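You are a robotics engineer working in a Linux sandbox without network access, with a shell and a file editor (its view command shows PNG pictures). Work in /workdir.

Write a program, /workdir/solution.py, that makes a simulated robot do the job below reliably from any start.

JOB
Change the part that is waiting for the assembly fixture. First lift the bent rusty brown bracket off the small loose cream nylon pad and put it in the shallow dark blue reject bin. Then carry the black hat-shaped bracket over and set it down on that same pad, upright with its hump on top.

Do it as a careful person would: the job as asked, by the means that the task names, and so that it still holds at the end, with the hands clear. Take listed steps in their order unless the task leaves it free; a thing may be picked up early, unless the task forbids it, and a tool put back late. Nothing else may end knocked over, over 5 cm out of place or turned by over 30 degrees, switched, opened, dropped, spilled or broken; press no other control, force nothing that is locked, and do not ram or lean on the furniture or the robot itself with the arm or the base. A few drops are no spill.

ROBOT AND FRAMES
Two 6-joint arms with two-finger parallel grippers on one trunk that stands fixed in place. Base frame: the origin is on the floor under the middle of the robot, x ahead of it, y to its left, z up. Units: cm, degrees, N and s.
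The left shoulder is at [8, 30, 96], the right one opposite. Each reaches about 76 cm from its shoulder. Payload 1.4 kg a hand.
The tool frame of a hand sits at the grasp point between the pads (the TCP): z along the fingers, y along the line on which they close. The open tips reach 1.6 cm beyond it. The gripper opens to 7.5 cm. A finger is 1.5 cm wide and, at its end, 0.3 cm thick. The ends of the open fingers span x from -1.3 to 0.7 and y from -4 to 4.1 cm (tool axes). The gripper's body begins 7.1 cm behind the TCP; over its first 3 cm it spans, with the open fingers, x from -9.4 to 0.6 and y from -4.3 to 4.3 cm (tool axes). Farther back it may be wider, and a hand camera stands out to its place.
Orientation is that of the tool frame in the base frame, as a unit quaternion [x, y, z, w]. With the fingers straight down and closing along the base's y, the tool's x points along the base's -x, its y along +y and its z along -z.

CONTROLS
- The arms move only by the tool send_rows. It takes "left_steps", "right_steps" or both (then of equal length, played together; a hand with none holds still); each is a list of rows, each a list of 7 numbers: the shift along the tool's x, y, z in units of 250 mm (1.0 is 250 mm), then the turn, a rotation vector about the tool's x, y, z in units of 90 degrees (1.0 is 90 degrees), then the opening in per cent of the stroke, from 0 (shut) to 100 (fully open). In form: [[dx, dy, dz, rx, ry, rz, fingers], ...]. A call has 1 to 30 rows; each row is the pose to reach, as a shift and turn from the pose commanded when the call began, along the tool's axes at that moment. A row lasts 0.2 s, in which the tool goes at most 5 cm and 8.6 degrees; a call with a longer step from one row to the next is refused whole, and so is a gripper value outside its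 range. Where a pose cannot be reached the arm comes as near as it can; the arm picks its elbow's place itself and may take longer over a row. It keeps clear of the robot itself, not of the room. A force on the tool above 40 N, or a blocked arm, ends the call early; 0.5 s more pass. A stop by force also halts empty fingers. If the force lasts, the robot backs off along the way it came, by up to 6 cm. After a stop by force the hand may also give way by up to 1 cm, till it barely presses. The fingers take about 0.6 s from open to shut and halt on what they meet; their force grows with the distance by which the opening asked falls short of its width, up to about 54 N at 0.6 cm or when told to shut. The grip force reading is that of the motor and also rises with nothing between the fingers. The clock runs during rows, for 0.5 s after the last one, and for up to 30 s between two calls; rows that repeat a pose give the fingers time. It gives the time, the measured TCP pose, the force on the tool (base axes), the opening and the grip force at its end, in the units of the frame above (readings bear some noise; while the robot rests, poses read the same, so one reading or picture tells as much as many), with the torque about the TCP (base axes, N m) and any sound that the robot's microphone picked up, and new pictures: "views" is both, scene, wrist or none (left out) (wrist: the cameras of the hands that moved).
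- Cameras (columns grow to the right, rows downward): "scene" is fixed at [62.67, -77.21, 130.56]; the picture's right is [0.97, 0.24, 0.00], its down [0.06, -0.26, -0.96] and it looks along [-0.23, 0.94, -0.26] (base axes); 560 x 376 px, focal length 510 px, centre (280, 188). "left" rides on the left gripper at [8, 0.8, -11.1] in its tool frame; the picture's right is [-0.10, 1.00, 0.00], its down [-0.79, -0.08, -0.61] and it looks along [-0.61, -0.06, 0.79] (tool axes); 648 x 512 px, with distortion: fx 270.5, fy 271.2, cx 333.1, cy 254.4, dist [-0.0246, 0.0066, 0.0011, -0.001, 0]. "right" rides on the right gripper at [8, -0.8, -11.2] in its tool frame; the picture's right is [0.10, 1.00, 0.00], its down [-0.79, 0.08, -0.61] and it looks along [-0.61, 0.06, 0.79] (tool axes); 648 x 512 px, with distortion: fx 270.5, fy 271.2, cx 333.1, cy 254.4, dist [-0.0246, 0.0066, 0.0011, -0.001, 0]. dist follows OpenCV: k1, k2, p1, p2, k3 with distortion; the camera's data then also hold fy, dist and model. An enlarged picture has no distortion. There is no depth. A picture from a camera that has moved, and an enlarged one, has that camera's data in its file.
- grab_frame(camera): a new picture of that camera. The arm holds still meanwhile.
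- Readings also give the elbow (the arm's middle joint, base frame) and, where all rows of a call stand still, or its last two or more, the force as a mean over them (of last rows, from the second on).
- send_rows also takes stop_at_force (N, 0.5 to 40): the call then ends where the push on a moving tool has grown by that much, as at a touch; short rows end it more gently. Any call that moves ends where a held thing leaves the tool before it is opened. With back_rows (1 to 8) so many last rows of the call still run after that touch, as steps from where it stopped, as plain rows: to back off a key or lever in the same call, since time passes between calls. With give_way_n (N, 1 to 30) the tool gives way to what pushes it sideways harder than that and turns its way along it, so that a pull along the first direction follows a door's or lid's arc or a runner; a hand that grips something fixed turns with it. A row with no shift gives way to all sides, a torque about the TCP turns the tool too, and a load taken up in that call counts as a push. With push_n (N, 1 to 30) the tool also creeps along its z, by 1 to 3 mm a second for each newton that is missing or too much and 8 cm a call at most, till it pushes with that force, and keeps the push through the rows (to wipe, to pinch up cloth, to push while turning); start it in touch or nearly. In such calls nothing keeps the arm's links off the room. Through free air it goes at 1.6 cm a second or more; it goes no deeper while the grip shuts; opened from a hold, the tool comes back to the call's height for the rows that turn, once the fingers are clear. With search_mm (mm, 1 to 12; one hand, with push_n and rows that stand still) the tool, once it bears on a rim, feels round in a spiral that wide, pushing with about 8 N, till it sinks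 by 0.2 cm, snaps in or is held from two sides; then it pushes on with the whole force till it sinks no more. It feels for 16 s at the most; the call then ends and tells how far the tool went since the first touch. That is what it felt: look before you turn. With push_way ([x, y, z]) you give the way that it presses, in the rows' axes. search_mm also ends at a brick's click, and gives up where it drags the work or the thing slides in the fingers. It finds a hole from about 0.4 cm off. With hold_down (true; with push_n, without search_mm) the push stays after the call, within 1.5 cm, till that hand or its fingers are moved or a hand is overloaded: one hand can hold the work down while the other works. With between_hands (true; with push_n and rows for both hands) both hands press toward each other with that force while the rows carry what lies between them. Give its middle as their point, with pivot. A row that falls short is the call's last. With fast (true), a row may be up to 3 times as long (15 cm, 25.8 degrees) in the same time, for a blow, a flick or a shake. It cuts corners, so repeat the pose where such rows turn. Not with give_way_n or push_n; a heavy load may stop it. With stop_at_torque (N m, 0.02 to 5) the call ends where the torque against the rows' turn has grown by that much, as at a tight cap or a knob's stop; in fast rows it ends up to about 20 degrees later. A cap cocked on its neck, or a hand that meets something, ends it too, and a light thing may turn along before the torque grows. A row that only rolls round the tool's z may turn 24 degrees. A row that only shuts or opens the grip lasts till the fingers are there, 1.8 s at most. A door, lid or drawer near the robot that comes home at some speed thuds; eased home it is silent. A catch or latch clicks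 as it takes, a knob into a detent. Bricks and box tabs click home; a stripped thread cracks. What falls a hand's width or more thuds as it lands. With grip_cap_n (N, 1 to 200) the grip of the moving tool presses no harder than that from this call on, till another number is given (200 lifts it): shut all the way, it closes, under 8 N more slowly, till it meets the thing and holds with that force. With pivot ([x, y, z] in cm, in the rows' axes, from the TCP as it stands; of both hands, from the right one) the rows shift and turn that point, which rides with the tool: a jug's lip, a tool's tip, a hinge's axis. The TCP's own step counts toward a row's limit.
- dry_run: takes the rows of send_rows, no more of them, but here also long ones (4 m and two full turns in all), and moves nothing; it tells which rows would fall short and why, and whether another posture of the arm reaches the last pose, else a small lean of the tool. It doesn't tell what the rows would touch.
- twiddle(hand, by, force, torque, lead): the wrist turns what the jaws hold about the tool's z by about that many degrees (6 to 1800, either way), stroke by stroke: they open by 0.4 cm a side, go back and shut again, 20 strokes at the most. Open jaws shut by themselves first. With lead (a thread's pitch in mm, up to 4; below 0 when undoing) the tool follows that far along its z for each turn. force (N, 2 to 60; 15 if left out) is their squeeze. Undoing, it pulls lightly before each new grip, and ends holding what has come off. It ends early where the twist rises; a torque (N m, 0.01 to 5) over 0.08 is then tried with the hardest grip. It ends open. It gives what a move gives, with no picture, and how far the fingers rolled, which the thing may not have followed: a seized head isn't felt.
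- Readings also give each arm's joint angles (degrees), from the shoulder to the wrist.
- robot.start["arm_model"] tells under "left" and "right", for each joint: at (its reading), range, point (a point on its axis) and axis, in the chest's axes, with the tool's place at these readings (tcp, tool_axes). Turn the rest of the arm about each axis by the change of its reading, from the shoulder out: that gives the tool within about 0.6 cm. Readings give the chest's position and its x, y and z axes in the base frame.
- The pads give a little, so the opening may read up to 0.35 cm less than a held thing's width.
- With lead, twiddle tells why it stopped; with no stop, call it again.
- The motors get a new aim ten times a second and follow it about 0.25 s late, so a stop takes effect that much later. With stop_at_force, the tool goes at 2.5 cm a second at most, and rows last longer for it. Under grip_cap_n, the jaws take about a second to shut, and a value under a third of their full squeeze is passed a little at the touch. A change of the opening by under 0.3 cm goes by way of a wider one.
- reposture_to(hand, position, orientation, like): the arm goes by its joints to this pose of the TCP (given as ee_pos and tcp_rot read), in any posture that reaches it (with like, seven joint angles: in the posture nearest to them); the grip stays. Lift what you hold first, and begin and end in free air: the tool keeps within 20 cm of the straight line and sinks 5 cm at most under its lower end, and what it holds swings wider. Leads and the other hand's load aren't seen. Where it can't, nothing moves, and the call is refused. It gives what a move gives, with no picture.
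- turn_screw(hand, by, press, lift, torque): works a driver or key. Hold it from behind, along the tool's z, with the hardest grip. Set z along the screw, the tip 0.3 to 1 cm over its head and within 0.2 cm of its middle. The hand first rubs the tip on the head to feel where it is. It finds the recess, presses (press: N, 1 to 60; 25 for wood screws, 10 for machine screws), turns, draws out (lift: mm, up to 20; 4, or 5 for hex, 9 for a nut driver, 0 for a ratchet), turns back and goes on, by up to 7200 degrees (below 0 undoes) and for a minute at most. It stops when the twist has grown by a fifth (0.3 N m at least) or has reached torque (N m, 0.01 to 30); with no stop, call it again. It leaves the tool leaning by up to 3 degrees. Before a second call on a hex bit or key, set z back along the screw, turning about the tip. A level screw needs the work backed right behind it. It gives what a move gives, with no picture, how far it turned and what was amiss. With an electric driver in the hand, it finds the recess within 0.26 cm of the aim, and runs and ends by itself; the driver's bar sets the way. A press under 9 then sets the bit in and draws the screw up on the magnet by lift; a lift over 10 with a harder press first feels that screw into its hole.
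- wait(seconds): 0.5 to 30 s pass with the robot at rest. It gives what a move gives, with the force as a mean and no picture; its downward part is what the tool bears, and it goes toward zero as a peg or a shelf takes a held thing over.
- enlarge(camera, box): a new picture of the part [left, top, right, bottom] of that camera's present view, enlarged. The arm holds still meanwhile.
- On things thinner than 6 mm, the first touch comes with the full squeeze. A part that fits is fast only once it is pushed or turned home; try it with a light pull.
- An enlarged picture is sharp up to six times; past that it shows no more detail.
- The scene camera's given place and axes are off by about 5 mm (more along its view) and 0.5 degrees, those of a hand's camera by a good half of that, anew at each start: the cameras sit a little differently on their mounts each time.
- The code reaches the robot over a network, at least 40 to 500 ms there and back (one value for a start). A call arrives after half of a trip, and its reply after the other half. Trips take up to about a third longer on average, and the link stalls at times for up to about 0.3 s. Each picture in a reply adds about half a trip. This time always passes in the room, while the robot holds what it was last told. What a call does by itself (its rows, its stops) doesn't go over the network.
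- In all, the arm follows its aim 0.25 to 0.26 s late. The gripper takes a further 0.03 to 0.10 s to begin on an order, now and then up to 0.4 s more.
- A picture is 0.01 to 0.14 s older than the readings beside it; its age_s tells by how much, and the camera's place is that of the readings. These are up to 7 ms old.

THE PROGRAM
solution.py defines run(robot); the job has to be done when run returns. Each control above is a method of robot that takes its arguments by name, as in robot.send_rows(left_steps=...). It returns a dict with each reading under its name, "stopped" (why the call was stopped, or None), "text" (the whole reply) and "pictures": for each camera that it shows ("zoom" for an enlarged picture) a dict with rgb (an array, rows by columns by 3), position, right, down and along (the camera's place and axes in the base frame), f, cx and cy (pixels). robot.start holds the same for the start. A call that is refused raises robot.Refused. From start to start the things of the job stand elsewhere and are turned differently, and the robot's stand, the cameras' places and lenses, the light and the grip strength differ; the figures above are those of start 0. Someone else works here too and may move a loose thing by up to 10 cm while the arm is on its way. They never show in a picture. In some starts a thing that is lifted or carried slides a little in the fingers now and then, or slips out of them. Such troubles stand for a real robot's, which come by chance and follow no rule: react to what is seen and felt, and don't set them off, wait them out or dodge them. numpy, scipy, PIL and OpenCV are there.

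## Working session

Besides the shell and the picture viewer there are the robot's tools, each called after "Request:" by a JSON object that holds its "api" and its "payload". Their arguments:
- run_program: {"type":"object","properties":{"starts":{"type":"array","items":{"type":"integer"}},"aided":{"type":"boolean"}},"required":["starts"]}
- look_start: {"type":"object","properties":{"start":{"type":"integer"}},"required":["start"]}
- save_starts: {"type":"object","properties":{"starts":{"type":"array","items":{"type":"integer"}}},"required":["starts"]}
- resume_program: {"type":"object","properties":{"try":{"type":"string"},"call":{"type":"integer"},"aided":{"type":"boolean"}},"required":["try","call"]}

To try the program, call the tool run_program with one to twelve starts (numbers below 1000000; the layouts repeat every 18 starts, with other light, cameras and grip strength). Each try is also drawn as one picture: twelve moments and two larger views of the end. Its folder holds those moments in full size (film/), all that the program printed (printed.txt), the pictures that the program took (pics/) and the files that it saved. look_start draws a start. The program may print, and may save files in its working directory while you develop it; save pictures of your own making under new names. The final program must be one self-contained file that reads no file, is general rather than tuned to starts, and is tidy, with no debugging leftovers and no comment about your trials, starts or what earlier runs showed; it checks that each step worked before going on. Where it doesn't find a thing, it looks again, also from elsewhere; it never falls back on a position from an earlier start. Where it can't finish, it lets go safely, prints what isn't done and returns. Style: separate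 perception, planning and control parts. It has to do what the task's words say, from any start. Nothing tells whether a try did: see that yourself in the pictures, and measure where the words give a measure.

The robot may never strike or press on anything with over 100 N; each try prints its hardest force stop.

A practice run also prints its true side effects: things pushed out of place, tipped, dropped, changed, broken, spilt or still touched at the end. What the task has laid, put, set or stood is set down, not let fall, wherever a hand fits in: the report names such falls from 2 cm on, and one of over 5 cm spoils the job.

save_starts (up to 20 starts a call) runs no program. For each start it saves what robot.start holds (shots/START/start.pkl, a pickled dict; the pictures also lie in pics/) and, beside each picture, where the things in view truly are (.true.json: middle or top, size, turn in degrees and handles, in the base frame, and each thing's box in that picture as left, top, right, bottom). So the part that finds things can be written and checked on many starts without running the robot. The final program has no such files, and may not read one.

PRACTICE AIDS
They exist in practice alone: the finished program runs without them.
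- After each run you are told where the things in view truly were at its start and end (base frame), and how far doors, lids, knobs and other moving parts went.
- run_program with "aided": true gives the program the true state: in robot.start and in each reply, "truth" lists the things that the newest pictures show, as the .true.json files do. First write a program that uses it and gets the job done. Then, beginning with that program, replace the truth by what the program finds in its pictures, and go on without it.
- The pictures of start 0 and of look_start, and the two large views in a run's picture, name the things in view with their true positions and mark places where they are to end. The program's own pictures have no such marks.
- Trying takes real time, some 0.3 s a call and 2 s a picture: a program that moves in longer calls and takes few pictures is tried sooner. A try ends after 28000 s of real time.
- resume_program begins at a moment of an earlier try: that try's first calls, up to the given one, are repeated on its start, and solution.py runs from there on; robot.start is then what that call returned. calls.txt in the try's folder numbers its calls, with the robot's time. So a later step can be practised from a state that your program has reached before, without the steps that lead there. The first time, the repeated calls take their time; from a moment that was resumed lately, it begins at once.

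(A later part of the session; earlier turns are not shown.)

```bash
cd /workdir; cat dev/p4_state.py dev/p5_plan.py
```

```text
class Tool:
    """Where a hand is: its readings, corrected by what its camera has shown of their error.

    The error is a drift in position and a twist that stays with the arm while the wrist rolls.
    """

    def __init__(self, start, side):
        model = start["arm_model"][side]
        self.side, self.roll_sense = side, np.sign(np.dot(model["axis"][-1], model["tool_axes"][2]))
        self.twist, self.drift = np.eye(4), np.eye(4)
        self.held, self.grip, self.roll = None, None, 0.0
        self.read(start)

    def read(self, reply):
        rotation = Rotation.from_quat(reply[f"{self.side}_tcp_rot"]).as_matrix()
        self.reading = pose(rotation, reply[f"{self.side}_ee_pos"])
        self.gap = reply[f"{self.side}_finger_gap"]
        roll = self.roll_sense * reply[f"{self.side}_joint angles"][-1]
        self.twist = turn("z", self.roll - roll) @ self.twist @ turn("z", roll - self.roll)
        self.roll = roll

    @property
    def frame(self):
        return self.drift @ self.reading @ self.twist

    @property
    def load(self):
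        """The pose of the held thing; the grip is the tool's pose in that thing's frame."""
        return self.frame @ inverse(self.grip)

    def as_read(self, frames):
        return inverse(self.drift) @ frames @ inverse(self.twist)

    def align(self, seen, known):
        """Correct the hand's pose by a thing seen from it; gives the thing's pose, or None if they don't agree.

        A difference too large for an error of the readings means that the thing has slid. Then only its slope
        and its height tell about the hand.
        """
        relative = inverse(self.frame) @ seen
        upright = swung(self.frame, seen[:3, :3] @ known[2, :3], UP, self.frame[:3, 3])
        slid = raised(upright, known[2, 3] - (upright @ relative)[2, 3])
        for frame, most in ((known @ inverse(relative), (2.5, 10)), (slid, (3.2, 14))):
            if np.less(separation(self.reading, frame), most).all():
                self.twist = pose(self.reading[:3, :3].T @ frame[:3, :3], 0)
                self.drift = shift(*(frame - self.reading)[:3, 3])
                return frame @ relative
        return None


class Camera:
    """The scene camera, and what it shares with those on the hands."""

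    def __init__(self, robot, name):
        self.robot, self.name = robot, name
        self.wide = View(robot.start["pictures"][name])
        self.place = self.wide.frame

    @property
    def frame(self):
        return self.place

    def blockers(self):
        return []

    def view(self, picture):
        return View(picture, self.frame)

    def grab(self):
        return self.view(self.robot.grab_frame(camera=self.name)["pictures"][self.name])

    def zoom(self, point, radius):
        """An enlarged view of what lies within a radius of a point."""
        self.wide.frame = self.frame
        size = self.wide.size
        extent = size * np.clip(2 * radius * self.wide.scale(point) / size.mean(), 1 / 6, 0.95)
        corner = np.clip(self.wide.project(point) - extent / 2, 0, size - extent)
        reply = self.robot.enlarge(camera=self.name, box=[int(v) for v in (*corner, *(corner + extent))])
        return self.view(reply["pictures"]["zoom"])


class HandCamera(Camera):
    """A camera on a hand; it learns how it sits on its mount from where it sees the fingers."""

    def __init__(self, robot, tool):
        super().__init__(robot, tool.side)
        self.tool = tool
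        self.mount = inverse(tool.reading) @ self.place
        self.offsets = []

    @property
    def frame(self):
        error = np.median(self.offsets, axis=0) if self.offsets else np.zeros(3)
        return self.tool.frame @ shift(*-error) @ self.mount

    def blockers(self):
        tool = self.tool
        hand = [(finger_shape(tool.gap, 0.12), tool.frame), (PALM, tool.frame)]
        return hand + [(tool.held.shape, tool.load)] if tool.held else hand

    def view(self, picture):
        self.tool.reading = camera_frame(picture) @ inverse(self.mount)
        fingers_free = not self.tool.held and self.tool.gap > 6 and self.tool.frame[2, 3] > TABLE_Z + 3.8
        if fingers_free and "dist" not in picture:
            found = finger_offset(View(picture, self.mount), self.tool.gap)
            if found is not None:
                self.offsets.append(found[:3, 3])
        if self.tool.held:
            self.regauge(View(picture, inverse(self.tool.frame) @ self.frame))
        return super().view(picture)

    def regauge(self, view):
        """Measure, by a view in the tool frame, how the held thing has slid and swivelled between the pads."""
        kind, before = self.tool.held, inverse(self.tool.grip)
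        fingers, down = [(finger_shape(self.tool.gap, 0.12), np.eye(4))], -self.tool.frame[2, :3]

        def fit(start, spread, slack):
            return fit_edges(view, kind.shape, start, spread, kind.cue, fingers, slack)

        free, between_pads = (1, 1, 1, 5, 5, 5), (1, 0.01, 1, 0.1, 10, 0.1)
        found = fit(before, free, 0.15)
        if not shown(found, CERTAIN):
            slid = best_of(fit(displaced(before, np.append(drop * down, (0, angle, 0))), between_pads, 0.3)
                           for drop, angle in product((0, 0.5, 1.0), range(-24, 25, 8)))
            found = fit(slid.pose, free, 0.15)
            found = found if shown(found, CERTAIN) else slid
        if shown(found):
            self.tool.grip = inverse(found.pose)


def box_distance(local, half):
    """Distance of points from a box round the origin; negative inside it."""
    beyond = np.array([np.abs(local[..., axis]) - size for axis, size in enumerate(half)])
    return np.sqrt(np.square(np.maximum(beyond, 0)).sum(0)) + np.minimum(beyond.max(0), 0)


class Bench:
    """Where the things were last seen. The fixture begins at x = back, a little behind the pad."""

    DEPTH = 22.0
    FIXTURE_TOP = TABLE_Z + 17

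    def __init__(self):
        self.poses = {}
        self.handled, self.fallen = set(), set()
        self.back = None

    def local(self, kind, points):
        return apply(inverse(self.poses[kind]), points)

    def bin_outline(self, points):
        """Level distance of points from the bin's mouth; negative inside it."""
        return box_distance(self.local(BIN, points)[..., :2], np.array([BIN_WIDTH, BIN_LENGTH]) / 2 - 1.2) - 1.2

    def in_bin(self, frame):
        return BIN in self.poses and self.bin_outline([frame[:3, 3]])[0] < 0 and frame[2, 3] < TABLE_Z + BIN_HEIGHT - 3

    def area(self, kind):
        """The points of the table where a thing could be."""
        xs = np.arange(26.0, 82) if self.back is None else np.arange(self.back - self.DEPTH - 2, self.back + 4)
        grid = np.array(box(xs, np.arange(-62.0, 72), [TABLE_Z]))
        return grid[self.bin_outline(grid) > 0] if kind in (HAT, PAD) else grid

    def rests(self, kind):
        """The ways a thing may lie: upright, until the robot has had it in hand."""
        return kind.rests if kind in self.handled else kind.rests[:1]

    def blockers(self, *but):
        return [(BIN_WALLS if kind is BIN else kind.shape, frame) for kind, frame in self.poses.items()
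                if kind not in but]

    def grounded(self, kind, frame, within):
        """The pose levelled and set on the nearest surface that can bear the thing there."""
        frame = levelled(kind, frame, within)
        surfaces = [TABLE_Z]
        if kind in (RUSTY, HAT) and self.in_bin(frame):
            surfaces = [TABLE_Z + BIN_FLOOR]
        elif kind in (RUSTY, HAT) and PAD in self.poses and level_distance(frame, self.poses[PAD]) < 3:
            surfaces.append(TABLE_Z + PAD_HEIGHT)
        return resting(kind, frame, min(surfaces, key=lambda height: abs(height - lowest(kind, frame))))

    def distance(self, kind, points):
        """Distance of points from a thing; from the bin, that from its walls and the space under its lip."""
        if kind is not BIN:
            low, high = kind.shape.corners.min(0), kind.shape.corners.max(0)
            return box_distance(self.local(kind, points) - (low + high) / 2, (high - low) / 2)
        outline, above = self.bin_outline(points), points[..., 2] - TABLE_Z - BIN_HEIGHT
        beside = np.maximum(outline - BIN_LIP, BIN_TAPER * np.minimum(above, 0) / BIN_HEIGHT - 0.4 - outline)
        return np.hypot(np.maximum(beside, 0), np.maximum(above, 0)) + np.minimum(np.maximum(beside, above), 0)

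    def fixture_distance(self, points):
        """Distance of points from the fixture, which leaves some room round each small thing."""
        room = np.maximum(self.back - points[..., 0], points[..., 2] - self.FIXTURE_TOP)
        for kind, frame in self.poses.items():
            if kind is not BIN and not self.in_bin(frame):
                room = np.maximum(room, -box_distance(points[..., :2] - frame[:2, 3], np.array([8, 12])))
        return room


def search(camera, bench, kind):
    """Look for a thing in all that a camera sees of the table; a sighting of only part of it counts for less."""
    view, best, rests = camera.grab(), Sighting(None), bench.rests(kind)
    blockers = camera.blockers() + bench.blockers(kind, PAD)
    for spot in ranked_spots(view, kind, bench.area(kind), rests, blockers)[:5]:
        found = identify(camera.zoom(spot, 1.8 * kind.shape.radius), kind, spot, rests, blockers)
        found = found._replace(support=found.support * min(0.4 + 0.75 * found.seen, 1))
        if found.support > best.support and abs(lowest(kind, found.pose) - TABLE_Z) < 3.5:
            best = found
        if best.support > min(kind.proof + 0.15, CERTAIN):
            break
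    return best


def pad_under(rusty):
    """Where the pad is while the rusty bracket sits astride it."""
    yaw = np.degrees(np.arctan2(rusty[1, 0], rusty[0, 0]))
    return resting(PAD, shift(*rusty[:3, 3]) @ turn("z", yaw) @ shift(x=0.2) @ turn("z", 90))


# ======================================================================================
# Planning
# ======================================================================================

DOWN = pose(np.diag([-1, 1, -1]), 0)
OPENING = 6.4
HOVER = 5.0
LEAST_SPARE, GOOD_SPARE = 0.8, 2.5
LEAST_ROOM, GOOD_ROOM = 0.0, 3.0
STOPOVER_COST, BLIND_COST, SNAG_COST = 2.0, 3.0, 2.0
CLEAREST_SIGHT = unit(np.array([-0.25, 0.0, 1.0]))

# A grasp is the tool's pose in the bracket's frame. A target is a set of poses for a bracket, each with its cost,
# in the frame of the thing that is its base (None: in the base frame).
Grasp = namedtuple("Grasp", "frame cost opening parts", defaults=(OPENING, (RUSTY, HAT)))
Target = namedtuple("Target", "base poses costs")


def attitude(heading, lean):
    """The tool's orientation with the fingers leaning from straight down toward a heading."""
    return turn("z", heading) @ turn("y", -lean) @ DOWN


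def backed_off(tool, height):
    """The tool pose raised within the plane of its fingers."""
    closing = tool[:3, 1]
    return shift(*height * unit((0, 0, 1) - closing * closing[2])) @ tool


def grasp_error(tool, wanted):
    """How far a tool pose is from the wanted one: along the finger pads, across them and in height."""
    miss, closing = (tool - wanted)[:3, 3], wanted[:3, 1]
    return miss @ unit(np.cross(closing, (0, 0, 1))), miss @ closing, miss[2]


class Arm:
    """What an arm can reach, and the tool poses at which it has snagged on something."""

    def __init__(self, start, tool):
        model = start["arm_model"][tool.side]
        chest = pose(np.transpose(start["chest axes"]), start["chest position"])
        swivel, shoulder, _, elbow, bend, cross, roll = np.array(model["point"])
        wrist = roll + np.multiply(model["axis"][6], (cross - roll) @ model["axis"][6])
        self.tool, self.snags = tool, []
        self.foot = apply(chest, [(*swivel[:2], shoulder[2])])[0]
        self.shoulder = np.linalg.norm((shoulder - swivel)[:2])
        self.upper, self.fore, self.neck = np.linalg.norm([elbow - shoulder, bend - elbow, wrist - bend], axis=1)
        self.wrist = model["tool_axes"] @ (wrist - model["tcp"])
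        bent = np.degrees(np.arccos(unit(bend - elbow) @ unit(wrist - bend)))
        self.most_bend = bent + model["range"][4][1] - model["at"][4]
        self.most_roll = model["range"][6][1]

    def heading(self, point):
        return np.degrees(np.arctan2(point[1] - self.foot[1], point[0] - self.foot[0]))

    def spare(self, frames):
        """About how far (cm) each tool pose is from the arm's limits; negative beyond them."""
        frames = self.tool.as_read(frames)
        wrist = apply(frames, [self.wrist])[..., 0, :] - self.foot
        out = unit(wrist * (1, 1, 0))
        pitch = np.arctan2((frames[..., :3, 2] * out).sum(-1), frames[..., 2, 2]) % (2 * np.pi)
        ahead = (wrist * out).sum(-1) - self.shoulder - self.neck * np.sin(pitch)
        above = wrist[..., 2] - self.neck * np.cos(pitch)
        span = np.hypot(ahead, above)
        fold = np.arccos(np.clip((span ** 2 + self.fore ** 2 - self.upper ** 2) / (2 * span * self.fore), -1, 1))
        bend = np.degrees(pitch - np.arctan2(ahead, above) - fold)
        facing = (frames[..., :3, 0] * out).sum(-1) * np.cos(pitch) - frames[..., 2, 0] * np.sin(pitch)
        roll = np.degrees(np.arccos(np.clip(facing, -1, 1)))
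        return np.min([self.upper + self.fore - span, span - 15, (self.most_bend - bend) / 3,
                       (self.most_roll - roll) / 10], axis=0)

    def within_reach(self, frame):
        """The tool pose, leant outward as far as the arm needs to get there."""
        axis = unit(np.cross(frame[:3, 3] - self.foot, (0, 0, 1)))
        leant = np.repeat(frame[None], 160, axis=0)
        leans = Rotation.from_rotvec(np.outer(np.arange(160) / 2, axis), degrees=True)
        leant[:, :3, :3] = leans.as_matrix() @ frame[:3, :3]
        return leant[np.minimum(self.spare(leant), LEAST_SPARE).argmax()]


def outline_points(kind):
    low, high = kind.shape.corners.min(0), kind.shape.corners.max(0)
    return np.array(box(np.linspace(low[0], high[0], 5), (low[1], high[1]), (low[2], high[2])))


def hand_room(bench, tools, part, opening):
    """The room round the hand at each tool pose, not counting the part that it handles.

    Near the fingertips, which the hand camera guides, a gap to the table or the pad counts for more.
    """
    points = apply(tools, hand_points(opening))
    weight = np.clip(12 / np.linalg.norm(hand_points(opening)[:, ::2], axis=1), 1, 6)
    gaps = [(points[..., 2] - TABLE_Z) * weight]
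    gaps += [bench.distance(kind, points) * (weight if kind is PAD else 1) for kind in bench.poses if kind is not part]
    if bench.back is not None:
        gaps.append(bench.fixture_distance(points))
    return np.min(gaps, axis=(0, -1))


def part_room(bench, frames, part):
    points = apply(frames, outline_points(part))
    return np.min([bench.distance(kind, points) for kind in bench.poses if kind is not part], axis=(0, -1))


def view_room(bench, tools, points):
    """By how much the line from the hand camera to a point clears the bin's walls."""
    return bench.distance(BIN, np.linspace(points, apply(tools, [CAMERA_PLACE])[..., 0, :], 20)).min(0)


def shortfall(value, least, good):
    """A cost that is nil where a value is good, grows below that and is infinite below the least."""
    return np.where(value < least, np.inf, np.square(np.maximum(good - value, 0) / (good - least)))


def reach_costs(arm, tools):
    """The cost of each tool pose for how far it leans and for its nearness to the arm's limits and to snags."""
    costs = 1.2 * shortfall(arm.spare(tools), LEAST_SPARE, GOOD_SPARE) + shortfall(tilt(tools), 122, 160)
    for snag in arm.snags:
        costs += SNAG_COST * ((level_distance(tools, snag) < 3.5) & (tools[..., :3, 0] @ snag[:3, 0] > 0.96))
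    return costs


def room_costs(bench, tools, part, opening):
    return 10 * shortfall(hand_room(bench, tools, part, opening), LEAST_ROOM, GOOD_ROOM)


def cheapest(arm, bench, tools, costs, part, opening):
    """The least total cost among tool poses with costs of their own, and the index of that pose."""
    costs, best = costs + reach_costs(arm, tools), (np.inf, 0)
    order = np.argsort(costs)
    for first in range(0, len(order), 200):
        batch = order[first:first + 200]
        if costs[batch[0]] >= best[0]:
            break
        totals = costs[batch] + room_costs(bench, tools[batch], part, opening)
        best = min(best, (totals.min(), batch[totals.argmin()]))
    return best


def bracket_grasps():
    """Ways to hold a bracket.

    They are: across its width, from the hump's side or from the hollow side; by the walls of its hump; and from
    the tip of a bent flange to the far wall, a tight fit that lets the hand lean sideways.
    """
    def pinch(heading, lean, depth, back=0.0):
        frame = attitude(0, lean)
        middle, *tips = apply(frame, [(0.1, 0, 1.2), (0.6, 0, 1.6), (-0.7, 0, 1.6)])
        return turn("z", heading) @ shift(-back - middle[0], 0, depth - min(tip[2] for tip in tips)) @ frame

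    def spanning(heading, lean, roll):
        corners = apply(turn("y", -roll), RUSTY.shape.corners)
        shoulder = apply(turn("y", -roll), [(-2.16, 0, BRACKET_HEIGHT / 2)])[0]
        middle = (shoulder[0] + corners[:, 0].max()) / 2
        return turn("y", roll) @ shift(middle) @ pinch(heading, lean, shoulder[2] - 1.1)

    grasps = []
    for heading in (0, 180):
        for lean in range(0, 60, 4):
            steep = 0.02 * max(20 - lean, 0)
            grasps.append(Grasp(pinch(heading, lean, -0.45), steep))
            grasps.append(Grasp(pinch(heading + 90, lean, -0.1), steep + 0.3))
            grasps.append(Grasp(spanning(heading + 90, lean, 19), steep + 2.0, STROKE, (RUSTY,)))
        for lean in range(10, 56, 8):
            grasps.append(Grasp(shift(x=-2.3) @ turn("x", 180) @ pinch(heading, lean, -0.3), 1.0))
        grasps += [Grasp(pinch(heading + 90, lean, -0.1), 1.0) for lean in (-50, -40, -30, -15, 70, 80, 90)]
        grasps += [Grasp(pinch(heading + 90, lean, 0.2, 1.3), 1.0) for lean in (105, 120, 130)]
    return grasps


def let_down(kind, spots, costs, height):
    """Poses, with costs, of a bracket at spots of a level surface: flat, or on an edge from which it tips flat."""
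    slopes = [(turn("x", across) @ turn("y", along), (across / 30) ** 2 + abs(along) / 15)
              for across, along in product(range(-36, 37, 12), (-19, -10, 0, 10))]
    poses = np.concatenate([spots @ resting(kind, slope, height) for slope, _ in slopes])
    return poses, np.concatenate([costs + cost for _, cost in slopes])


def bin_target():
    """Poses of the rusty bracket on the bin's floor, any way up."""
    empty, floor = Bench(), TABLE_Z + BIN_FLOOR
    empty.poses[BIN] = shift(z=TABLE_Z + BIN_HEIGHT / 2)
    spots = np.array([shift(x, y) @ turn("z", yaw) for x, y, yaw in
                      box(np.linspace(-5, 5, 11), np.linspace(-10.5, 10.5, 8), range(0, 360, 18))])
    upright, costs = let_down(RUSTY, spots, np.zeros(len(spots)), floor)
    poses = np.concatenate([upright, *(spots @ resting(RUSTY, turn("x", rest), floor) for rest in RUSTY.rests[1:])])
    costs = np.append(costs, np.full(len(poses) - len(costs), 2.0))
    costs += 5 * shortfall(part_room(empty, poses, RUSTY), 1.5, GOOD_ROOM + 0.5)
    able = np.isfinite(costs)
    return Target(BIN, inverse(empty.poses[BIN]) @ poses[able], costs[able])


def pad_target():
    """Poses of the hat on the pad. Laid across, it would drop over the pad; along a diagonal it bears best."""
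    yaws = np.arange(0, 360, 4)
    skew = np.abs((yaws + 90) % 180 - 90)
    poses = np.array([shift(z=(PAD_HEIGHT + BRACKET_HEIGHT) / 2) @ turn("z", yaw) for yaw in yaws])
    return Target(PAD, poses[skew <= 60], np.square((skew[skew <= 60] - 34) / 22))


GRASPS = bracket_grasps()


def pick_costs(arms, bench, part, frames):
    """The cost of taking a part up at each of its poses, by arm, grasp and pose."""
    table = np.full((len(arms), len(GRASPS), len(frames)), np.inf)
    for (a, arm), (g, grasp) in product(enumerate(arms), enumerate(GRASPS)):
        if part in grasp.parts:
            tools = frames @ grasp.frame
            table[a, g] = grasp.cost + reach_costs(arm, tools)
            able = np.isfinite(table[a, g])
            if able.any():
                blind = view_room(bench, tools[able], frames[able, :3, 3]) < 0.5
                table[a, g, able] += room_costs(bench, tools[able], part, grasp.opening) + BLIND_COST * blind
    return table


def placed(bench, target):
    return target.poses if target.base is None else bench.poses[target.base] @ target.poses


def onward_costs(arms, bench, part, target, picks):
    """The cost of bringing a part to a target, by arm and grasp, for those that can take it up."""
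    table, frames = np.full(picks.shape[:2], np.inf), placed(bench, target)
    for a, g in np.argwhere(np.isfinite(picks).any(-1)):
        table[a, g] = cheapest(arms[a], bench, frames @ GRASPS[g].frame, target.costs, part, GRASPS[g].opening)[0]
    return table


def free_spots(bench, part):
    """Spots on the open table in front of the fixture where a part fits, and their costs; the edge is dearer."""
    xs, ys = bench.back - np.array([17.5, 14, 10]), bench.poses[PAD][1, 3] + np.arange(-24, 25, 2)
    spots = np.array([shift(x, y) @ turn("z", yaw) for x, y, yaw in box(xs, ys, range(0, 360, 15))])
    spots = spots[bench.bin_outline(spots[:, :3, 3]) > 0]
    spots = spots[part_room(bench, spots @ resting(part, np.eye(4)), part) > 2.5]
    return spots, 0.4 * (spots[:, 0, 3] < xs[1])


def table_target(bench, part):
    return Target(None, *let_down(part, *free_spots(bench, part), TABLE_Z))


def stopover(arms, bench, part, target):
    """Poses on the table, each with the cost of taking the part up again there and bringing it to a target."""
    spots, costs = free_spots(bench, part)
    picks = pick_costs(arms, bench, part, spots @ resting(part, np.eye(4)))
    onward = (picks + onward_costs(arms, bench, part, target, picks)[..., None]).min((0, 1))
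    return Target(None, *let_down(part, spots, STOPOVER_COST + costs + onward, TABLE_Z))


def plan_pick(arms, bench, part, target):
    """Which arm is to take a part, and where it is to bring it first; None if there is no way."""
    picks = pick_costs(arms, bench, part, bench.poses[part][None])

    def option(first):
        totals = (picks[..., 0] + onward_costs(arms, bench, part, first, picks)).min(1)
        return totals.min(), totals.argmin(), first

    best = option(target)
    if best[0] > picks.min() + STOPOVER_COST:
        best = min(best, option(stopover(arms, bench, part, target)), key=lambda choice: choice[0])
    return best[1:] if np.isfinite(best[0]) else None


def turning_costs(arm, tools):
    """A small cost for turning the hand, which keeps a choice from changing for nothing."""
    return 0.5 * np.minimum(np.linalg.norm(tools[..., :3, :3] - arm.tool.frame[:3, :3], axis=(-2, -1)), 1)


def choose_grasp(arm, bench, part, target):
    """The best grasp for bringing a part to a target; None if there is none."""
    picks = pick_costs([arm], bench, part, bench.poses[part][None])
    costs = picks[0, :, 0] + onward_costs([arm], bench, part, target, picks)[0]
    costs += turning_costs(arm, bench.poses[part] @ np.array([grasp.frame for grasp in GRASPS]))
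    return GRASPS[costs.argmin()] if np.isfinite(costs.min()) else None


def release_opening(tool):
    return min(round(tool.gap + 1.5, 1), STROKE)


def choose_goal(arm, bench, target):
    """The target cut down to its best pose for what the arm holds; the cost is infinite if there is none."""
    tool = arm.tool
    tools = placed(bench, target) @ tool.grip
    costs = target.costs + turning_costs(arm, tools)
    cost, index = cheapest(arm, bench, tools, costs, tool.held, release_opening(tool))
    return Target(target.base, target.poses[index] if np.isfinite(cost) else None, cost)


def plan_place(arm, arms, bench, target):
    """Where an arm is to bring what it holds first: to the target, or to a stopover if it can't get there."""
    if np.isfinite(choose_goal(arm, bench, target).costs):
        return target
    return stopover(arms, bench, arm.tool.held, target)


def leg(arm, start, end):
    """Tool poses along a straight line, with heading, roll and lean changing evenly."""
    ends = [np.append(frame[:3, 3], Rotation.from_matrix((frame @ DOWN)[:3, :3]).as_euler("ZXY"))
            for frame in (start, end)]
    distance, angle = separation(start, end)
    steps = np.linspace(*ends, 2 + int(max(distance, angle / 4)))[1:]
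    return [arm.within_reach(pose(Rotation.from_euler("ZXY", step[3:]).as_matrix(), step[:3]) @ DOWN) for step in steps]


def route(arm, bench, end, opening):
    """Legs from where the hand is to a pose: up, across and down, no higher than the things between ask for."""
    tool, start, options = arm.tool, arm.tool.frame, []
    for extra, bow in sorted(product(range(0, 17, 2), (0, 6, 12)), key=sum):
        tops = [raised(frame, max(start[2, 3], end[2, 3]) + extra - frame[2, 3]) for frame in (start, end)]
        stations = [tops[0], *(shift(x=-bow) @ top for top in tops if bow), tops[1]]
        across = [leg(arm, a, b) for a, b in zip(stations, stations[1:])]
        tools = np.concatenate([[arm.within_reach(tops[0])], *across])
        room = hand_room(bench, tools, tool.held, opening).min()
        if tool.held:
            room = min(room, part_room(bench, tools @ inverse(tool.grip), tool.held).min())
        options.append((room - (extra + bow) / 50, [leg(arm, start, tops[0]), *across, leg(arm, tops[1], end)]))
        if room >= GOOD_ROOM:
            return options[-1][1]
    room, legs = max(options, key=lambda option: option[0])
    return legs if room > 1 else None


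def home_pose(arm):
    return shift(arm.foot[0] + 18.5, arm.foot[1], TABLE_Z + 15) @ attitude(0, 12)


def viewpoint(arm, bench, point):
    """A tool pose high over the table from which the hand camera sees a point clear of the fingers, and its cost."""
    toward = shift(point[0], point[1], TABLE_Z + 15) @ turn("z", arm.heading(point))
    tools = np.array([arm.within_reach(toward @ shift(x, y) @ attitude(heading, 12))
                      for x, y, heading in box(range(-28, 5, 4), (-7, 0, 7), (-30, 0, 30))])
    sight = apply(inverse(tools), [point])[:, 0] - CAMERA_PLACE
    costs = 40 * (1 - unit(sight) @ CLEAREST_SIGHT) + np.linalg.norm(sight, axis=1) / 20
    costs += shortfall(arm.spare(tools), 0.5, LEAST_SPARE) + shortfall(tilt(tools), 115, 160)
    costs += shortfall(hand_room(bench, tools, None, STROKE), GOOD_ROOM - 1, GOOD_ROOM + 1)
    costs += level_distance(tools, arm.tool.frame) / 60
    if BIN in bench.poses:
        costs += np.maximum(GOOD_ROOM - view_room(bench, tools, point), 0)
    return tools[costs.argmin()], costs.min()
```

```bash
cd /workdir; cat dev/p1_geometry.py dev/p2_fit.py
```

```text
"""Swap the part on the nylon pad: rusty bracket into the reject bin, hat bracket onto the pad.

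The file has five parts: geometry and models, perception, planning, control and the job.
Lengths are in cm and angles in degrees; a pose is a 4 x 4 matrix, in the base frame unless named otherwise.
"""
from collections import namedtuple
from copy import copy
from functools import lru_cache
from itertools import product

import cv2
import numpy as np
from scipy.spatial import ConvexHull
from scipy.spatial.transform import Rotation

# ======================================================================================
# Geometry and models
# ======================================================================================

TABLE_Z = 90.0
STROKE = 7.5
BRACKET_WIDTH, BRACKET_HEIGHT, SHEET = 4.36, 2.2, 0.25
PAD_LENGTH, PAD_WIDTH, PAD_HEIGHT = 6.0, 4.6, 1.4
BIN_LENGTH, BIN_WIDTH, BIN_HEIGHT = 33.0, 21.0, 10.0
BIN_FLOOR, BIN_LIP, BIN_TAPER = 0.3, 0.83, 1.25
CAMERA_PLACE = (8.0, 0.0, -11.1)
UP = np.array([0.0, 0.0, 1.0])
SIDES = ("left", "right")


def unit(v):
    return v / np.maximum(np.linalg.norm(v, axis=-1, keepdims=True), 1e-9)


def pose(rotation, position):
    result = np.eye(4)
    result[:3, :3], result[:3, 3] = rotation, position
    return result


def shift(x=0.0, y=0.0, z=0.0):
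    return pose(np.eye(3), (x, y, z))


def turn(axis, angle):
    return pose(Rotation.from_euler(axis, angle, degrees=True).as_matrix(), 0)


def raised(frame, height):
    return shift(z=height) @ frame


def inverse(frame):
    return np.linalg.inv(frame)


def apply(frame, points):
    """Points (n x 3) moved by one pose or by each of a stack of poses."""
    return np.asarray(points) @ np.swapaxes(frame[..., :3, :3], -1, -2) + frame[..., None, :3, 3]


def offset(start, end):
    """The shift and the rotation vector, in base axes, that lead from one pose to another."""
    spin = Rotation.from_matrix(end[:3, :3] @ start[:3, :3].T).as_rotvec(degrees=True)
    return np.concatenate([end[:3, 3] - start[:3, 3], spin])


def displaced(start, by):
    spin = Rotation.from_rotvec(by[3:], degrees=True).as_matrix()
    return pose(spin @ start[:3, :3], start[:3, 3] + by[:3])


def swung(frame, start, end, about):
    """The pose turned about a point by the least turn that takes one direction to another."""
    spin = Rotation.from_quat([*np.cross(unit(start), unit(end)), 1 + unit(start) @ unit(end)]).as_matrix()
    return pose(spin, about - spin @ about) @ frame


def separation(a, b):
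    """Distance and angle between two poses."""
    between = offset(a, b)
    return np.linalg.norm(between[:3]), np.linalg.norm(between[3:])


def level_distance(a, b):
    return np.linalg.norm(a[..., :2, 3] - b[..., :2, 3], axis=-1)


def tilt(frame):
    return np.degrees(np.arccos(np.clip(frame[..., 2, 2], -1, 1)))


class Shape:
    """A rigid body made of convex solids, with points along its edges.

    Blunt edges show only where they form the outline. `face` is the solid whose outline stands out
    in a picture, if that is not the body itself.
    """

    def __init__(self, solids, edges=(), spacing=0.3, blunt=(), face=None):
        self.solids = [np.asarray(solid, float) for solid in solids]
        self.corners = np.concatenate(self.solids)
        self.radius = np.linalg.norm(self.corners, axis=1).max()
        self.face = face or self
        hulls = [np.unique(ConvexHull(solid).equations.round(5), axis=0) for solid in self.solids]
        most = max(len(planes) for planes in hulls)
        self.planes = np.array([np.resize(planes, (most, 4)) for planes in hulls])
        points, tangents, sharp = [], [], []
        for index, (a, b) in enumerate(np.asarray([*edges, *blunt], float)):
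            count = max(1, round(np.linalg.norm(b - a) / spacing))
            points += [a + (b - a) * (k + 0.5) / count for k in range(count)]
            tangents += [unit(b - a)] * count
            sharp += [index < len(edges)] * count
        self.points, self.tangents, self.sharp = np.array(points), np.array(tangents), np.array(sharp)

    def plane_heights(self, points):
        flat = self.planes.reshape(-1, 4)
        return (points @ flat[:, :3].T + flat[:, 3]).reshape(points.shape[:-1] + self.planes.shape[:2])

    def distance(self, points):
        """A lower bound on the distance of each point from the body; negative inside it."""
        return self.plane_heights(points).max(-1).min(-1)

    def blocks(self, eye, points):
        """Whether the line from the eye to each point passes through the body."""
        first, last = self.plane_heights(eye) + 0.015, self.plane_heights(points) + 0.015
        drop = np.where(first == last, 1e-9, first - last)
        enter = np.where(drop > 0, first / drop, 0).max(-1)
        leave = np.where(drop < 0, first / drop, 1).min(-1)
        return (np.maximum(enter, 0) < np.minimum(leave, 1)).any(-1)


def loop(corners):
    return list(zip(corners, np.roll(corners, 1, axis=0)))


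def box(xs, ys, zs):
    return list(product(xs, ys, zs))


def rounded(half_x, half_y, z, radius=0.0):
    """The corners of a level rectangle, rounded off if a radius is given."""
    arc = np.radians([0, 30, 60, 90] if radius else [0])
    quarter = np.column_stack([half_x + radius * (np.cos(arc) - 1), half_y + radius * (np.sin(arc) - 1),
                               np.full(len(arc), z)])
    return np.concatenate([quarter, quarter[::-1] * (-1, 1, 1), quarter * (-1, -1, 1), quarter[::-1] * (1, -1, 1)])


def bracket_shape(raised, nuts):
    """Sheet folded to a hat: x along it, y across, z to the hump.

    The tip of the +x flange is bent up by `raised`; `nuts` are the x of its weld nuts.
    """
    low, high = (SHEET - BRACKET_HEIGHT) / 2, 0.955
    middle = np.array([(-4.5, low), (-2.52, low), (-2.06, high), (2.06, high), (2.52, low), (4.5, low + raised)])
    normals = unit(np.diff(middle, axis=0)) @ [[0, 1], [-1, 0]]
    before, after = normals[[0, 0, 1, 2, 3, 4]], normals[[0, 1, 2, 3, 4, 4]]
    mitre = (before + after) / (1 + (before * after).sum(1, keepdims=True)) * SHEET / 2
    profile = np.concatenate([middle + mitre, (middle - mitre)[::-1]])
    ends = [np.insert(profile, 1, y, axis=1) for y in (BRACKET_WIDTH / 2, -BRACKET_WIDTH / 2)]
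    solids = [[end[i] for end in ends for i in (k, k + 1, 10 - k, 11 - k)] for k in range(5)]
    edges = loop(ends[0]) + loop(ends[1]) + list(zip(*ends))
    for x in nuts:
        base = np.array([(x + 0.63 * np.cos(a), 0.63 * np.sin(a), low) for a in np.radians(range(0, 360, 60))])
        top = base + (0, 0, 0.52)
        solids.append([*base, *top])
        edges += loop(top)
    return Shape(solids, edges)


def pad_shape():
    """A block with its long side along x; its top is what stands out."""
    top = rounded(PAD_LENGTH / 2 - 0.03, PAD_WIDTH / 2 - 0.03, PAD_HEIGHT / 2 - 0.07)
    sole = rounded(PAD_LENGTH / 2 - 0.03, PAD_WIDTH / 2 - 0.03, -PAD_HEIGHT / 2)
    face = Shape([[*(top + (0, 0, 0.016)), *(top - (0, 0, 0.016))]])
    return Shape([[*top, *sole]], loop(top) + loop(sole) + list(zip(top, sole)), 0.2, face=face)


def bin_walls(outer, top):
    """The four walls of the tub, up to a height above its middle, where they stand out by `outer`."""
    foot = -BIN_HEIGHT / 2
    rings = [rounded(BIN_WIDTH / 2 + wider, BIN_LENGTH / 2 + wider, z)
             for wider, z in ((outer, top), (-0.4, top), (-BIN_TAPER - 0.3, foot), (-BIN_TAPER - 0.4, foot))]
    return [[ring[corner] for ring in rings for corner in (k - 1, k)] for k in range(4)]


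def bin_shape():
    """A tapered tub with a lip round its rim; its long side lies along y."""
    def ring(wider, z, radius):
        return rounded(BIN_WIDTH / 2 + wider, BIN_LENGTH / 2 + wider, z, radius)
    rim, under = ring(BIN_LIP, 4.66, 2.0), ring(BIN_LIP, 4.3, 2.0)
    neck, sole = ring(0.0, 4.3, 1.0), ring(-BIN_TAPER, -BIN_HEIGHT / 2, 1.0)
    mouth, floor = ring(-0.2, 4.75, 1.0), ring(-1.4, -4.4, 0.0)
    outside = loop(rim) + loop(under) + loop(sole) + list(zip(neck, sole))
    return Shape(bin_walls(-0.3, 4.3), loop(mouth) + loop(floor), 1.0, outside, Shape([[*rim, *under], [*neck, *sole]]))


def mirrored(points, gap):
    """Points of one finger, with y counted outward from its pad, placed on both fingers."""
    return [(np.asarray(points, float) + (0, gap / 2, 0)) * (1, sign, 1) for sign in (1, -1)]


def finger_shape(gap, margin=0.0):
    """Both fingers in the tool frame, thickened by `margin`; the edges are their outline in the hand camera."""
    def section(near, far, thickness, z):
        return [(near + margin, -margin, z), (near + margin, thickness + margin, z),
                (far - margin, 0.7 * thickness + margin, z), (far - margin, -margin, z)]
    tip, knee = section(0.6, -0.68, 0.2, 1.6 + margin), section(0.78, -2.8, 0.64, -1.34)
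    root, base = section(0.79, -4.6, 2.03, -4.7), section(0.6, -6.0, 2.4, -7.1)
    edges = [(tip[0], tip[1]), (tip[0], tip[3]), (tip[1], knee[1]), (tip[3], knee[3]), (knee[1], root[1])]
    solids = [solid for part in (tip + knee, knee + root, root + base) for solid in mirrored(part, gap)]
    return Shape(solids, [], 0.12, np.concatenate(mirrored(edges, gap)))


@lru_cache
def hand_points(gap):
    """Points over the outside of a hand, in the tool frame: fingers, slide, barrel and camera."""
    def line(a, b, count):
        return list(np.linspace(a, b, count))
    finger = (line((0.6, 0.2, 1.6), (0.8, 0.65, -1.3), 3) + line((0.8, 1.1, -2.4), (0.8, 2.0, -4.7), 3)
              + line((-0.7, 0.2, 1.6), (-4.6, 1.2, -4.7), 5) + line((0.8, 2.45, -6.0), (-9.0, 2.45, -6.0), 7)
              + line((0.8, 2.45, -7.4), (-9.0, 2.45, -7.4), 7) + [(0.6, -0.3, 1.6), (-0.7, -0.3, 1.6)])
    slide = (line((0.6, -4.3, -8.0), (0.6, 4.3, -8.0), 5) + line((0.6, -4.3, -10.0), (0.6, 4.3, -10.0), 5)
             + box((-9.4, -4.4), (-4.3, 4.3), (-7.1, -10.0)))
    barrel = [(2.9 * np.cos(a) - 4.4, 2.9 * np.sin(a), z) for a in np.radians(range(0, 360, 60)) for z in (-13, -17)]
    camera = box((7.2, 9.9), (-1.9, 1.9), (-10.6, -13.2)) + box((1.5, 3, 4.5, 6), (-0.9, 0.9), [-11.6])
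    return np.concatenate([*mirrored(finger, gap), slide, barrel, camera])


# ======================================================================================
# Perception
# ======================================================================================

Sighting = namedtuple("Sighting", "pose support seen detail", defaults=(0.0, 0.0, 0.0))
CERTAIN, CLEAR, PLAUSIBLE = 0.8, 0.68, 0.5


def shown(found, support=PLAUSIBLE, seen=0.3):
    return found.support > support and found.seen > seen


class View:
    """An undistorted picture together with its camera."""

    def __init__(self, picture, frame=None, blur=0.9):
        self.focal = np.array([picture["f"], picture.get("fy", picture["f"])], float)
        self.centre = np.array([picture["cx"], picture["cy"]], float) - 0.5
        rgb = np.ascontiguousarray(picture["rgb"], np.float32)
        if "dist" in picture:
            lens = np.diag([*self.focal, 1.0])
            lens[:2, 2] = self.centre
            rgb = cv2.undistort(rgb, lens, np.asarray(picture["dist"], float))
        self.rgb = cv2.GaussianBlur(rgb, (0, 0), blur)
        self.size = np.array(rgb.shape[1::-1])
        self.frame = camera_frame(picture) if frame is None else frame

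    @property
    def eye(self):
        return self.frame[:3, 3]

    def project(self, points):
        local = (np.asarray(points) - self.eye) @ self.frame[:3, :3]
        return local[..., :2] / np.maximum(local[..., 2:], 0.5) * self.focal + self.centre

    def ray(self, pixel):
        """Direction through a pixel, scaled to a depth of one."""
        return self.frame[:3, :3] @ np.append((np.asarray(pixel) - self.centre) / self.focal, 1)

    def depth(self, point):
        return max((point - self.eye) @ self.frame[:3, 2], 0.5)

    def scale(self, point):
        """Pixels per cm at a point."""
        return self.focal[0] / self.depth(point)

    def shows(self, pixels, border=2):
        return ((pixels >= border) & (pixels < self.size - 1 - border)).all(-1)

    def colours(self, pixels):
        return cv2.remap(self.rgb, pixels.astype(np.float32), None, cv2.INTER_LINEAR,
                         borderMode=cv2.BORDER_REPLICATE)

    def facing(self, point, scale, half):
        """A small square view from the same eye straight at a point, with `scale` pixels per cm there."""
        sight = point - self.eye
        frame, focal = swung(self.frame, self.frame[:3, 2], sight, self.eye), scale * np.linalg.norm(sight)
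        rays = np.dstack(np.meshgrid(np.arange(-half, half + 1), np.arange(-half, half + 1), focal))
        soft = copy(self)
        soft.rgb = cv2.GaussianBlur(self.rgb, (0, 0), np.clip(0.4 * self.focal[0] / focal - 0.4, 0.1, 5))
        rgb = soft.colours(self.project(apply(frame, rays)))
        return View({"rgb": rgb, "f": focal, "cx": half + 0.5, "cy": half + 0.5}, frame, 0.7)


def camera_frame(picture):
    axes = np.column_stack([picture["right"], picture["down"], picture["along"]])
    return pose(Rotation.from_matrix(axes).as_matrix(), picture["position"])


def visible_edges(view, shape, frame, blockers=(), border=2):
    """The edge points that a view shows: places, pixels, picture normals and which lie on the outline.

    On the outline the normal points into the body.
    """
    eye = apply(inverse(frame), [view.eye])[0]
    keep = ~shape.blocks(eye, shape.points)
    points = apply(frame, shape.points)
    keep &= view.shows(view.project(points), border)
    for other, place in blockers:
        local = apply(inverse(place), np.vstack([view.eye, points]))
        keep &= ~other.blocks(local[0], local[1:])
    local, tangents, points = shape.points[keep], shape.tangents[keep], points[keep]
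    aside = unit(np.cross(tangents, local - eye))
    ahead, behind = (shape.face.blocks(eye, eye + 4 * (local + step * aside - eye)) for step in (0.06, -0.005))
    back, fore = (shape.face.blocks(eye, eye + 4 * (local + step * aside - eye)) for step in (-0.06, 0.005))
    aside[back & ~fore] *= -1
    pixels = view.project(points)
    along = unit(view.project(points + 0.05 * tangents @ frame[:3, :3].T) - pixels)
    inward = view.project(points + 0.05 * aside @ frame[:3, :3].T) - pixels
    normals = unit(inward - along * (inward * along).sum(1, keepdims=True))
    outline = (ahead & ~behind) | (back & ~fore)
    shown = outline | shape.sharp[keep]
    return points[shown], pixels[shown], normals[shown], outline[shown]


def edge_candidates(view, pixels, normals, outline, reach, cue):
    """Along each normal: where the picture has edges (pixels from the point) and how marked they are (0 to 1)."""
    steps = np.arange(-reach - 2, reach + 3.0)
    lines = pixels[:, None] + normals[:, None] * steps[:, None]
    along = (normals[:, ::-1] * (1, -1))[:, None]
    colour = np.mean([view.colours(lines + k * along) for k in (-3, -1.5, 0, 1.5, 3)], axis=0)
    change = (colour[:, 2:] - colour[:, :-2]) / 2
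    size = np.linalg.norm(change, axis=-1)
    before, here, after = size[:, :-2], size[:, 1:-1], size[:, 2:]
    peak = (here > before) & (here >= after)
    places = steps[2:-2] + peak * (after - before) / np.maximum(2 * (2 * here - before - after), 1e-6)
    relative = (change / (colour[:, 1:-1] + 25))[:, 1:-1]
    contrast = relative.mean(-1) ** 2 + 16 * relative.var(-1)
    strength = peak * contrast / (contrast + 0.03 ** 2)
    likeness = cue(colour[outline])
    strength[outline] *= np.clip(0.3 + 2.5 * (likeness[:, 4:] - likeness[:, :-4]), 0.15, 1)
    return places, strength


def fit_edges(view, shape, guess, spread, cue, blockers=(), slack=0.25):
    """Refine a pose until the model's edges lie on the picture's.

    `spread` is how far each of the six coordinates may stray from the guess and `slack` how far (cm)
    an edge may be from where the guess puts it. The sighting tells which share of the outline
    is in view (seen), which share of that has an edge under it (support), and the same of all edges (detail).
    """
    frame, stiffness = guess, np.diag(1 / np.square(np.asarray(spread, float)))
    scale = view.scale(guess[:3, 3])
    finest = max(0.8, 0.025 * scale)
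    for blur in np.geomspace(max(slack * scale, 2.0), finest, 7):
        points, pixels, normals, outline = visible_edges(view, shape, frame, blockers)
        if outline.sum() < 8:
            return Sighting(guess)
        places, strength = edge_candidates(view, pixels, normals, outline, int(3 * blur + 2), cue)
        slopes = np.stack([((view.project(points + 0.01 * axis) - pixels) * normals).sum(1) / 0.01
                           for axis in np.eye(3)], axis=1)
        slopes = np.hstack([slopes, np.radians(np.cross(points - frame[:3, 3], slopes))])
        strayed, step = offset(guess, frame), np.zeros(6)
        for _ in range(6):
            weights = strength * np.exp(-0.5 * ((places - (slopes @ step)[:, None]) / blur) ** 2)
            total = weights.sum(1)
            targets = (weights * places).sum(1) / np.maximum(total, 1e-9)
            trust = total / (total + 0.3) * np.where(outline, 1.0, 0.5 * finest / blur) / blur ** 2
            step = np.linalg.solve((slopes.T * trust) @ slopes + stiffness,
                                   (slopes.T * trust) @ targets - stiffness @ strayed)
        frame = displaced(frame, step)
    matched = (strength * (np.abs(places - (slopes @ step)[:, None]) < 1.8 * finest)).max(1)
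    whole = visible_edges(view, shape, frame, border=-np.inf)[3].sum()
    return Sighting(frame, matched[outline].mean(), outline.sum() / max(whole, 1), matched.mean())
```

```bash
cd /workdir; cat dev/p3_search.py
```

```text
def rustiness(rgb):
    return 10 * (rgb[..., 0] - rgb[..., 1]) / (rgb[..., 0] + rgb[..., 1] + 20)


def blueness(rgb):
    return 8 * (rgb[..., 2] - rgb[..., 0]) / (rgb[..., 2] + rgb[..., 0] + 20)


def darkness(rgb):
    return -2.5 * np.log(rgb.max(-1) + 10)


def creaminess(rgb):
    return 2.5 * np.log(rgb[..., 1] + 10) + 12 * (rgb[..., 1] - rgb[..., 2]) / (rgb[..., 1] + rgb[..., 2] + 20)


# A kind of thing: its cue is the measure of colour that sets it off from the table, its rests are the
# ways it can lie, it looks the same again after a turn by its period, and its proof is the support
# that a sighting needs to tell it from the things round it.
Kind = namedtuple("Kind", "name shape cue rests period proof", defaults=((0,), 180, CLEAR))
BRACKET_RESTS = (0, 180, 90, -90)
RUSTY = Kind("rusty bracket", bracket_shape(1.1, [-3.6]), rustiness, BRACKET_RESTS, 360)
HAT = Kind("hat bracket", bracket_shape(0.0, [-3.6, 3.6]), darkness, BRACKET_RESTS, proof=CERTAIN)
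PAD = Kind("pad", pad_shape(), creaminess, proof=CERTAIN)
BIN = Kind("reject bin", bin_shape(), blueness, proof=PLAUSIBLE)
BIN_WALLS = Shape(bin_walls(BIN_LIP, BIN_HEIGHT / 2))
PALM = Shape([box((-12, 1.2), (-7, 7), (-5, -20))])


def lowest(kind, frame):
    return apply(frame, kind.shape.corners)[..., 2].min(-1)


def resting(kind, frame, height=TABLE_Z):
    """The pose raised or lowered until the thing touches a level surface."""
    return raised(frame, height - lowest(kind, frame))


def levelled(kind, frame, within):
    """The pose set exactly on the nearest of the thing's rests, if that is no more than `within` away."""
    up = max((frame[:3, :3] @ turn("x", rest)[2, :3] for rest in kind.rests), key=lambda axis: axis[2])
    return swung(frame, up, UP, frame[:3, 3]) if up[2] > np.cos(np.radians(within)) else frame


def likely_spots(view, kind, area, count, blockers=()):
    """The points of an area of the table where a patch of the thing's colour and size stands out most."""
    radius, height = kind.shape.radius, -lowest(kind, np.eye(4))
    grid = area + (0, 0, height + 0.4)
    grid = grid[view.shows(view.project(grid), 4)]
    for other, place in blockers:
        local = apply(inverse(place), np.vstack([view.eye, grid]))
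        grid = grid[~other.blocks(local[0], local[1:])]
    if not len(grid):
        return []
    circle = np.array([(np.cos(a), np.sin(a), 0) for a in np.radians(range(0, 360, 20))])
    rise = (unit((grid - view.eye) * (1, 1, 0)) @ circle.T)[..., None] * (0, 0, height)
    inner = kind.cue(view.colours(view.project(grid[:, None] + 0.25 * radius * circle)))
    outer = kind.cue(view.colours(view.project(grid[:, None] + 1.2 * radius * circle + rise)))
    score = np.clip(inner - np.percentile(outer, 65, axis=1)[:, None], -0.5, 2).mean(1)
    spots = []
    while len(spots) < count and score.max() > 0.25:
        spots.append(grid[score.argmax()])
        score[np.linalg.norm(grid - spots[-1], axis=1) < 1.1 * radius] = 0
    return spots


def match_outlines(view, kind, guesses, reach, blockers=()):
    """Swing each guess up to `reach` (cm) about the eye, and nearer or farther, to where its outline matches best.

    Gives (score, pose) for each, the best first. A match counts for less if only some sides have an edge.
    """
    middle, scale = guesses[0][:3, 3], 30 / kind.shape.radius
    slide = int(reach * scale) + 1
    patch = view.facing(middle, scale, slide + 50)
    down, across = np.gradient(kind.cue(patch.rgb))
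    strength, direction = np.tanh(np.hypot(across, down) / 0.12), np.arctan2(down, across)
    responses = np.array([strength * np.maximum(np.cos(direction - k * np.pi / 8), 0) ** 6 for k in range(16)])
    windows = np.lib.stride_tricks.sliding_window_view(responses, (2 * slide + 1,) * 2, axis=(1, 2))
    stretches = np.exp(np.arange(-2, 3) * min(0.4 * reach / patch.depth(middle), 0.07))

    def scores(pixels, ways):
        cells = np.clip(np.rint(pixels).astype(int) - slide, 0, windows.shape[1] - 1)
        quarters = [part.mean(0) for part in np.array_split(windows[ways, cells[:, 1], cells[:, 0]], 4)]
        return np.mean(quarters, axis=0) - 0.7 * np.std(quarters, axis=0)

    matches = []
    for guess in guesses:
        points, pixels, normals, outline = visible_edges(patch, kind.shape, guess, blockers)
        ways = np.rint(np.arctan2(normals[:, 1], normals[:, 0]) * 8 / np.pi).astype(int) % 16
        used = sorted(np.flatnonzero(outline & view.shows(view.project(points))), key=ways.__getitem__)
        if len(used) < 8:
            continue
        table = np.array([scores(patch.centre + (pixels[used] - patch.centre) / stretch, ways[used])
                          for stretch in stretches])
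        size, row, column = np.unravel_index(table.argmax(), table.shape)
        farther = shift(*(middle - view.eye) * (stretches[size] - 1)) @ guess
        toward = patch.ray(patch.centre + (column - slide, row - slide))
        matches.append((table.max(), swung(farther, middle - view.eye, toward, view.eye)))
    return sorted(matches, key=lambda match: -match[0])


def best_of(sightings):
    return max(sightings, key=lambda sighting: sighting.support + sighting.detail + min(sighting.seen, 0.5))


def best_fit(view, kind, guesses, reach, spread, blockers=(), tries=3):
    """The best supported sighting that any of the guesses leads to."""
    starts = [start for _, start in match_outlines(view, kind, guesses, reach, blockers)[:tries]]
    return best_of(fit_edges(view, kind.shape, start, spread, kind.cue, blockers, 0.045 * kind.shape.radius)
                   for start in [guesses[0], *starts])


def lying_at(kind, spot, step, rests):
    """Poses of a thing at a spot of the table: on each of the given rests, turned in steps."""
    attitudes = [turn("x", rest) for rest in rests]
    if kind is RUSTY and 0 in rests:
        attitudes.append(turn("y", -10))
    return [resting(kind, shift(*spot) @ turn("z", yaw) @ attitude)
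            for attitude in attitudes for yaw in range(0, kind.period, step)]


def ranked_spots(view, kind, area, rests, blockers=()):
    """Likely spots in a wide picture, ordered by how well the thing's outline matches there."""
    ranked = []
    for spot in likely_spots(view, kind, area, 20, blockers):
        matches = match_outlines(view, kind, lying_at(kind, spot, 20, rests), 0.7 * kind.shape.radius)
        if matches:
            score, frame = matches[0]
            sight = frame[:3, 3] - view.eye
            ranked.append((score, view.eye + sight * (resting(kind, frame)[2, 3] - view.eye[2]) / sight[2]))
    spots = []
    for _, spot in sorted(ranked, key=lambda item: -item[0]):
        if all(np.linalg.norm(spot - other) > 0.5 * kind.shape.radius for other in spots):
            spots.append(spot)
    return spots


def identify(view, kind, spot, rests, blockers=()):
    """Find how a thing lies near a spot, on one of the given rests."""
    sway = 10 if len(kind.rests) > 1 else 1
    spread, sightings = (1, 1, 1, sway, sway, 10), []
    for rest in rests:
        found = best_fit(view, kind, lying_at(kind, spot, 10, [rest]), 0.6 * kind.shape.radius, spread, blockers, 6)
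        sightings += [found, track(view, kind, found.pose, 0.5, blockers, sway)]
    return best_of(sightings)


def track(view, kind, guess, reach, blockers=(), sway=5):
    """Find a thing that lies about as guessed, up to `reach` away."""
    lean = min(np.degrees(0.7 * reach / view.depth(guess[:3, 3])), 10)
    turns = [(0, 0, 0), (0, 0, -6), (0, 0, 6), (lean, 0, 0), (-lean, 0, 0), (0, lean, 0), (0, -lean, 0)]
    guesses = [displaced(guess, np.array((0, 0, 0, *angles))) for angles in turns]
    return best_fit(view, kind, guesses, reach, (1, 1, 1, sway, sway, 6), blockers)


def finger_offset(view, gap):
    """Where a view in the tool frame shows the fingers, against where they should be; None if unclear."""
    fingers = Kind("fingers", finger_shape(gap), darkness)
    matches = match_outlines(view, fingers, [np.eye(4)], 0.6)
    starts = [shift(*start[:3, 3] + view.frame[:3, 2] * far) for _, start in matches for far in (0, -0.3, 0.3)]
    found = best_of(fit_edges(view, fingers.shape, start, (0.3, 0.3, 0.3, 0.05, 0.05, 0.05), darkness, slack=0.4)
                    for start in [np.eye(4), *starts])
    return found.pose if found.support > 0.5 else None
```

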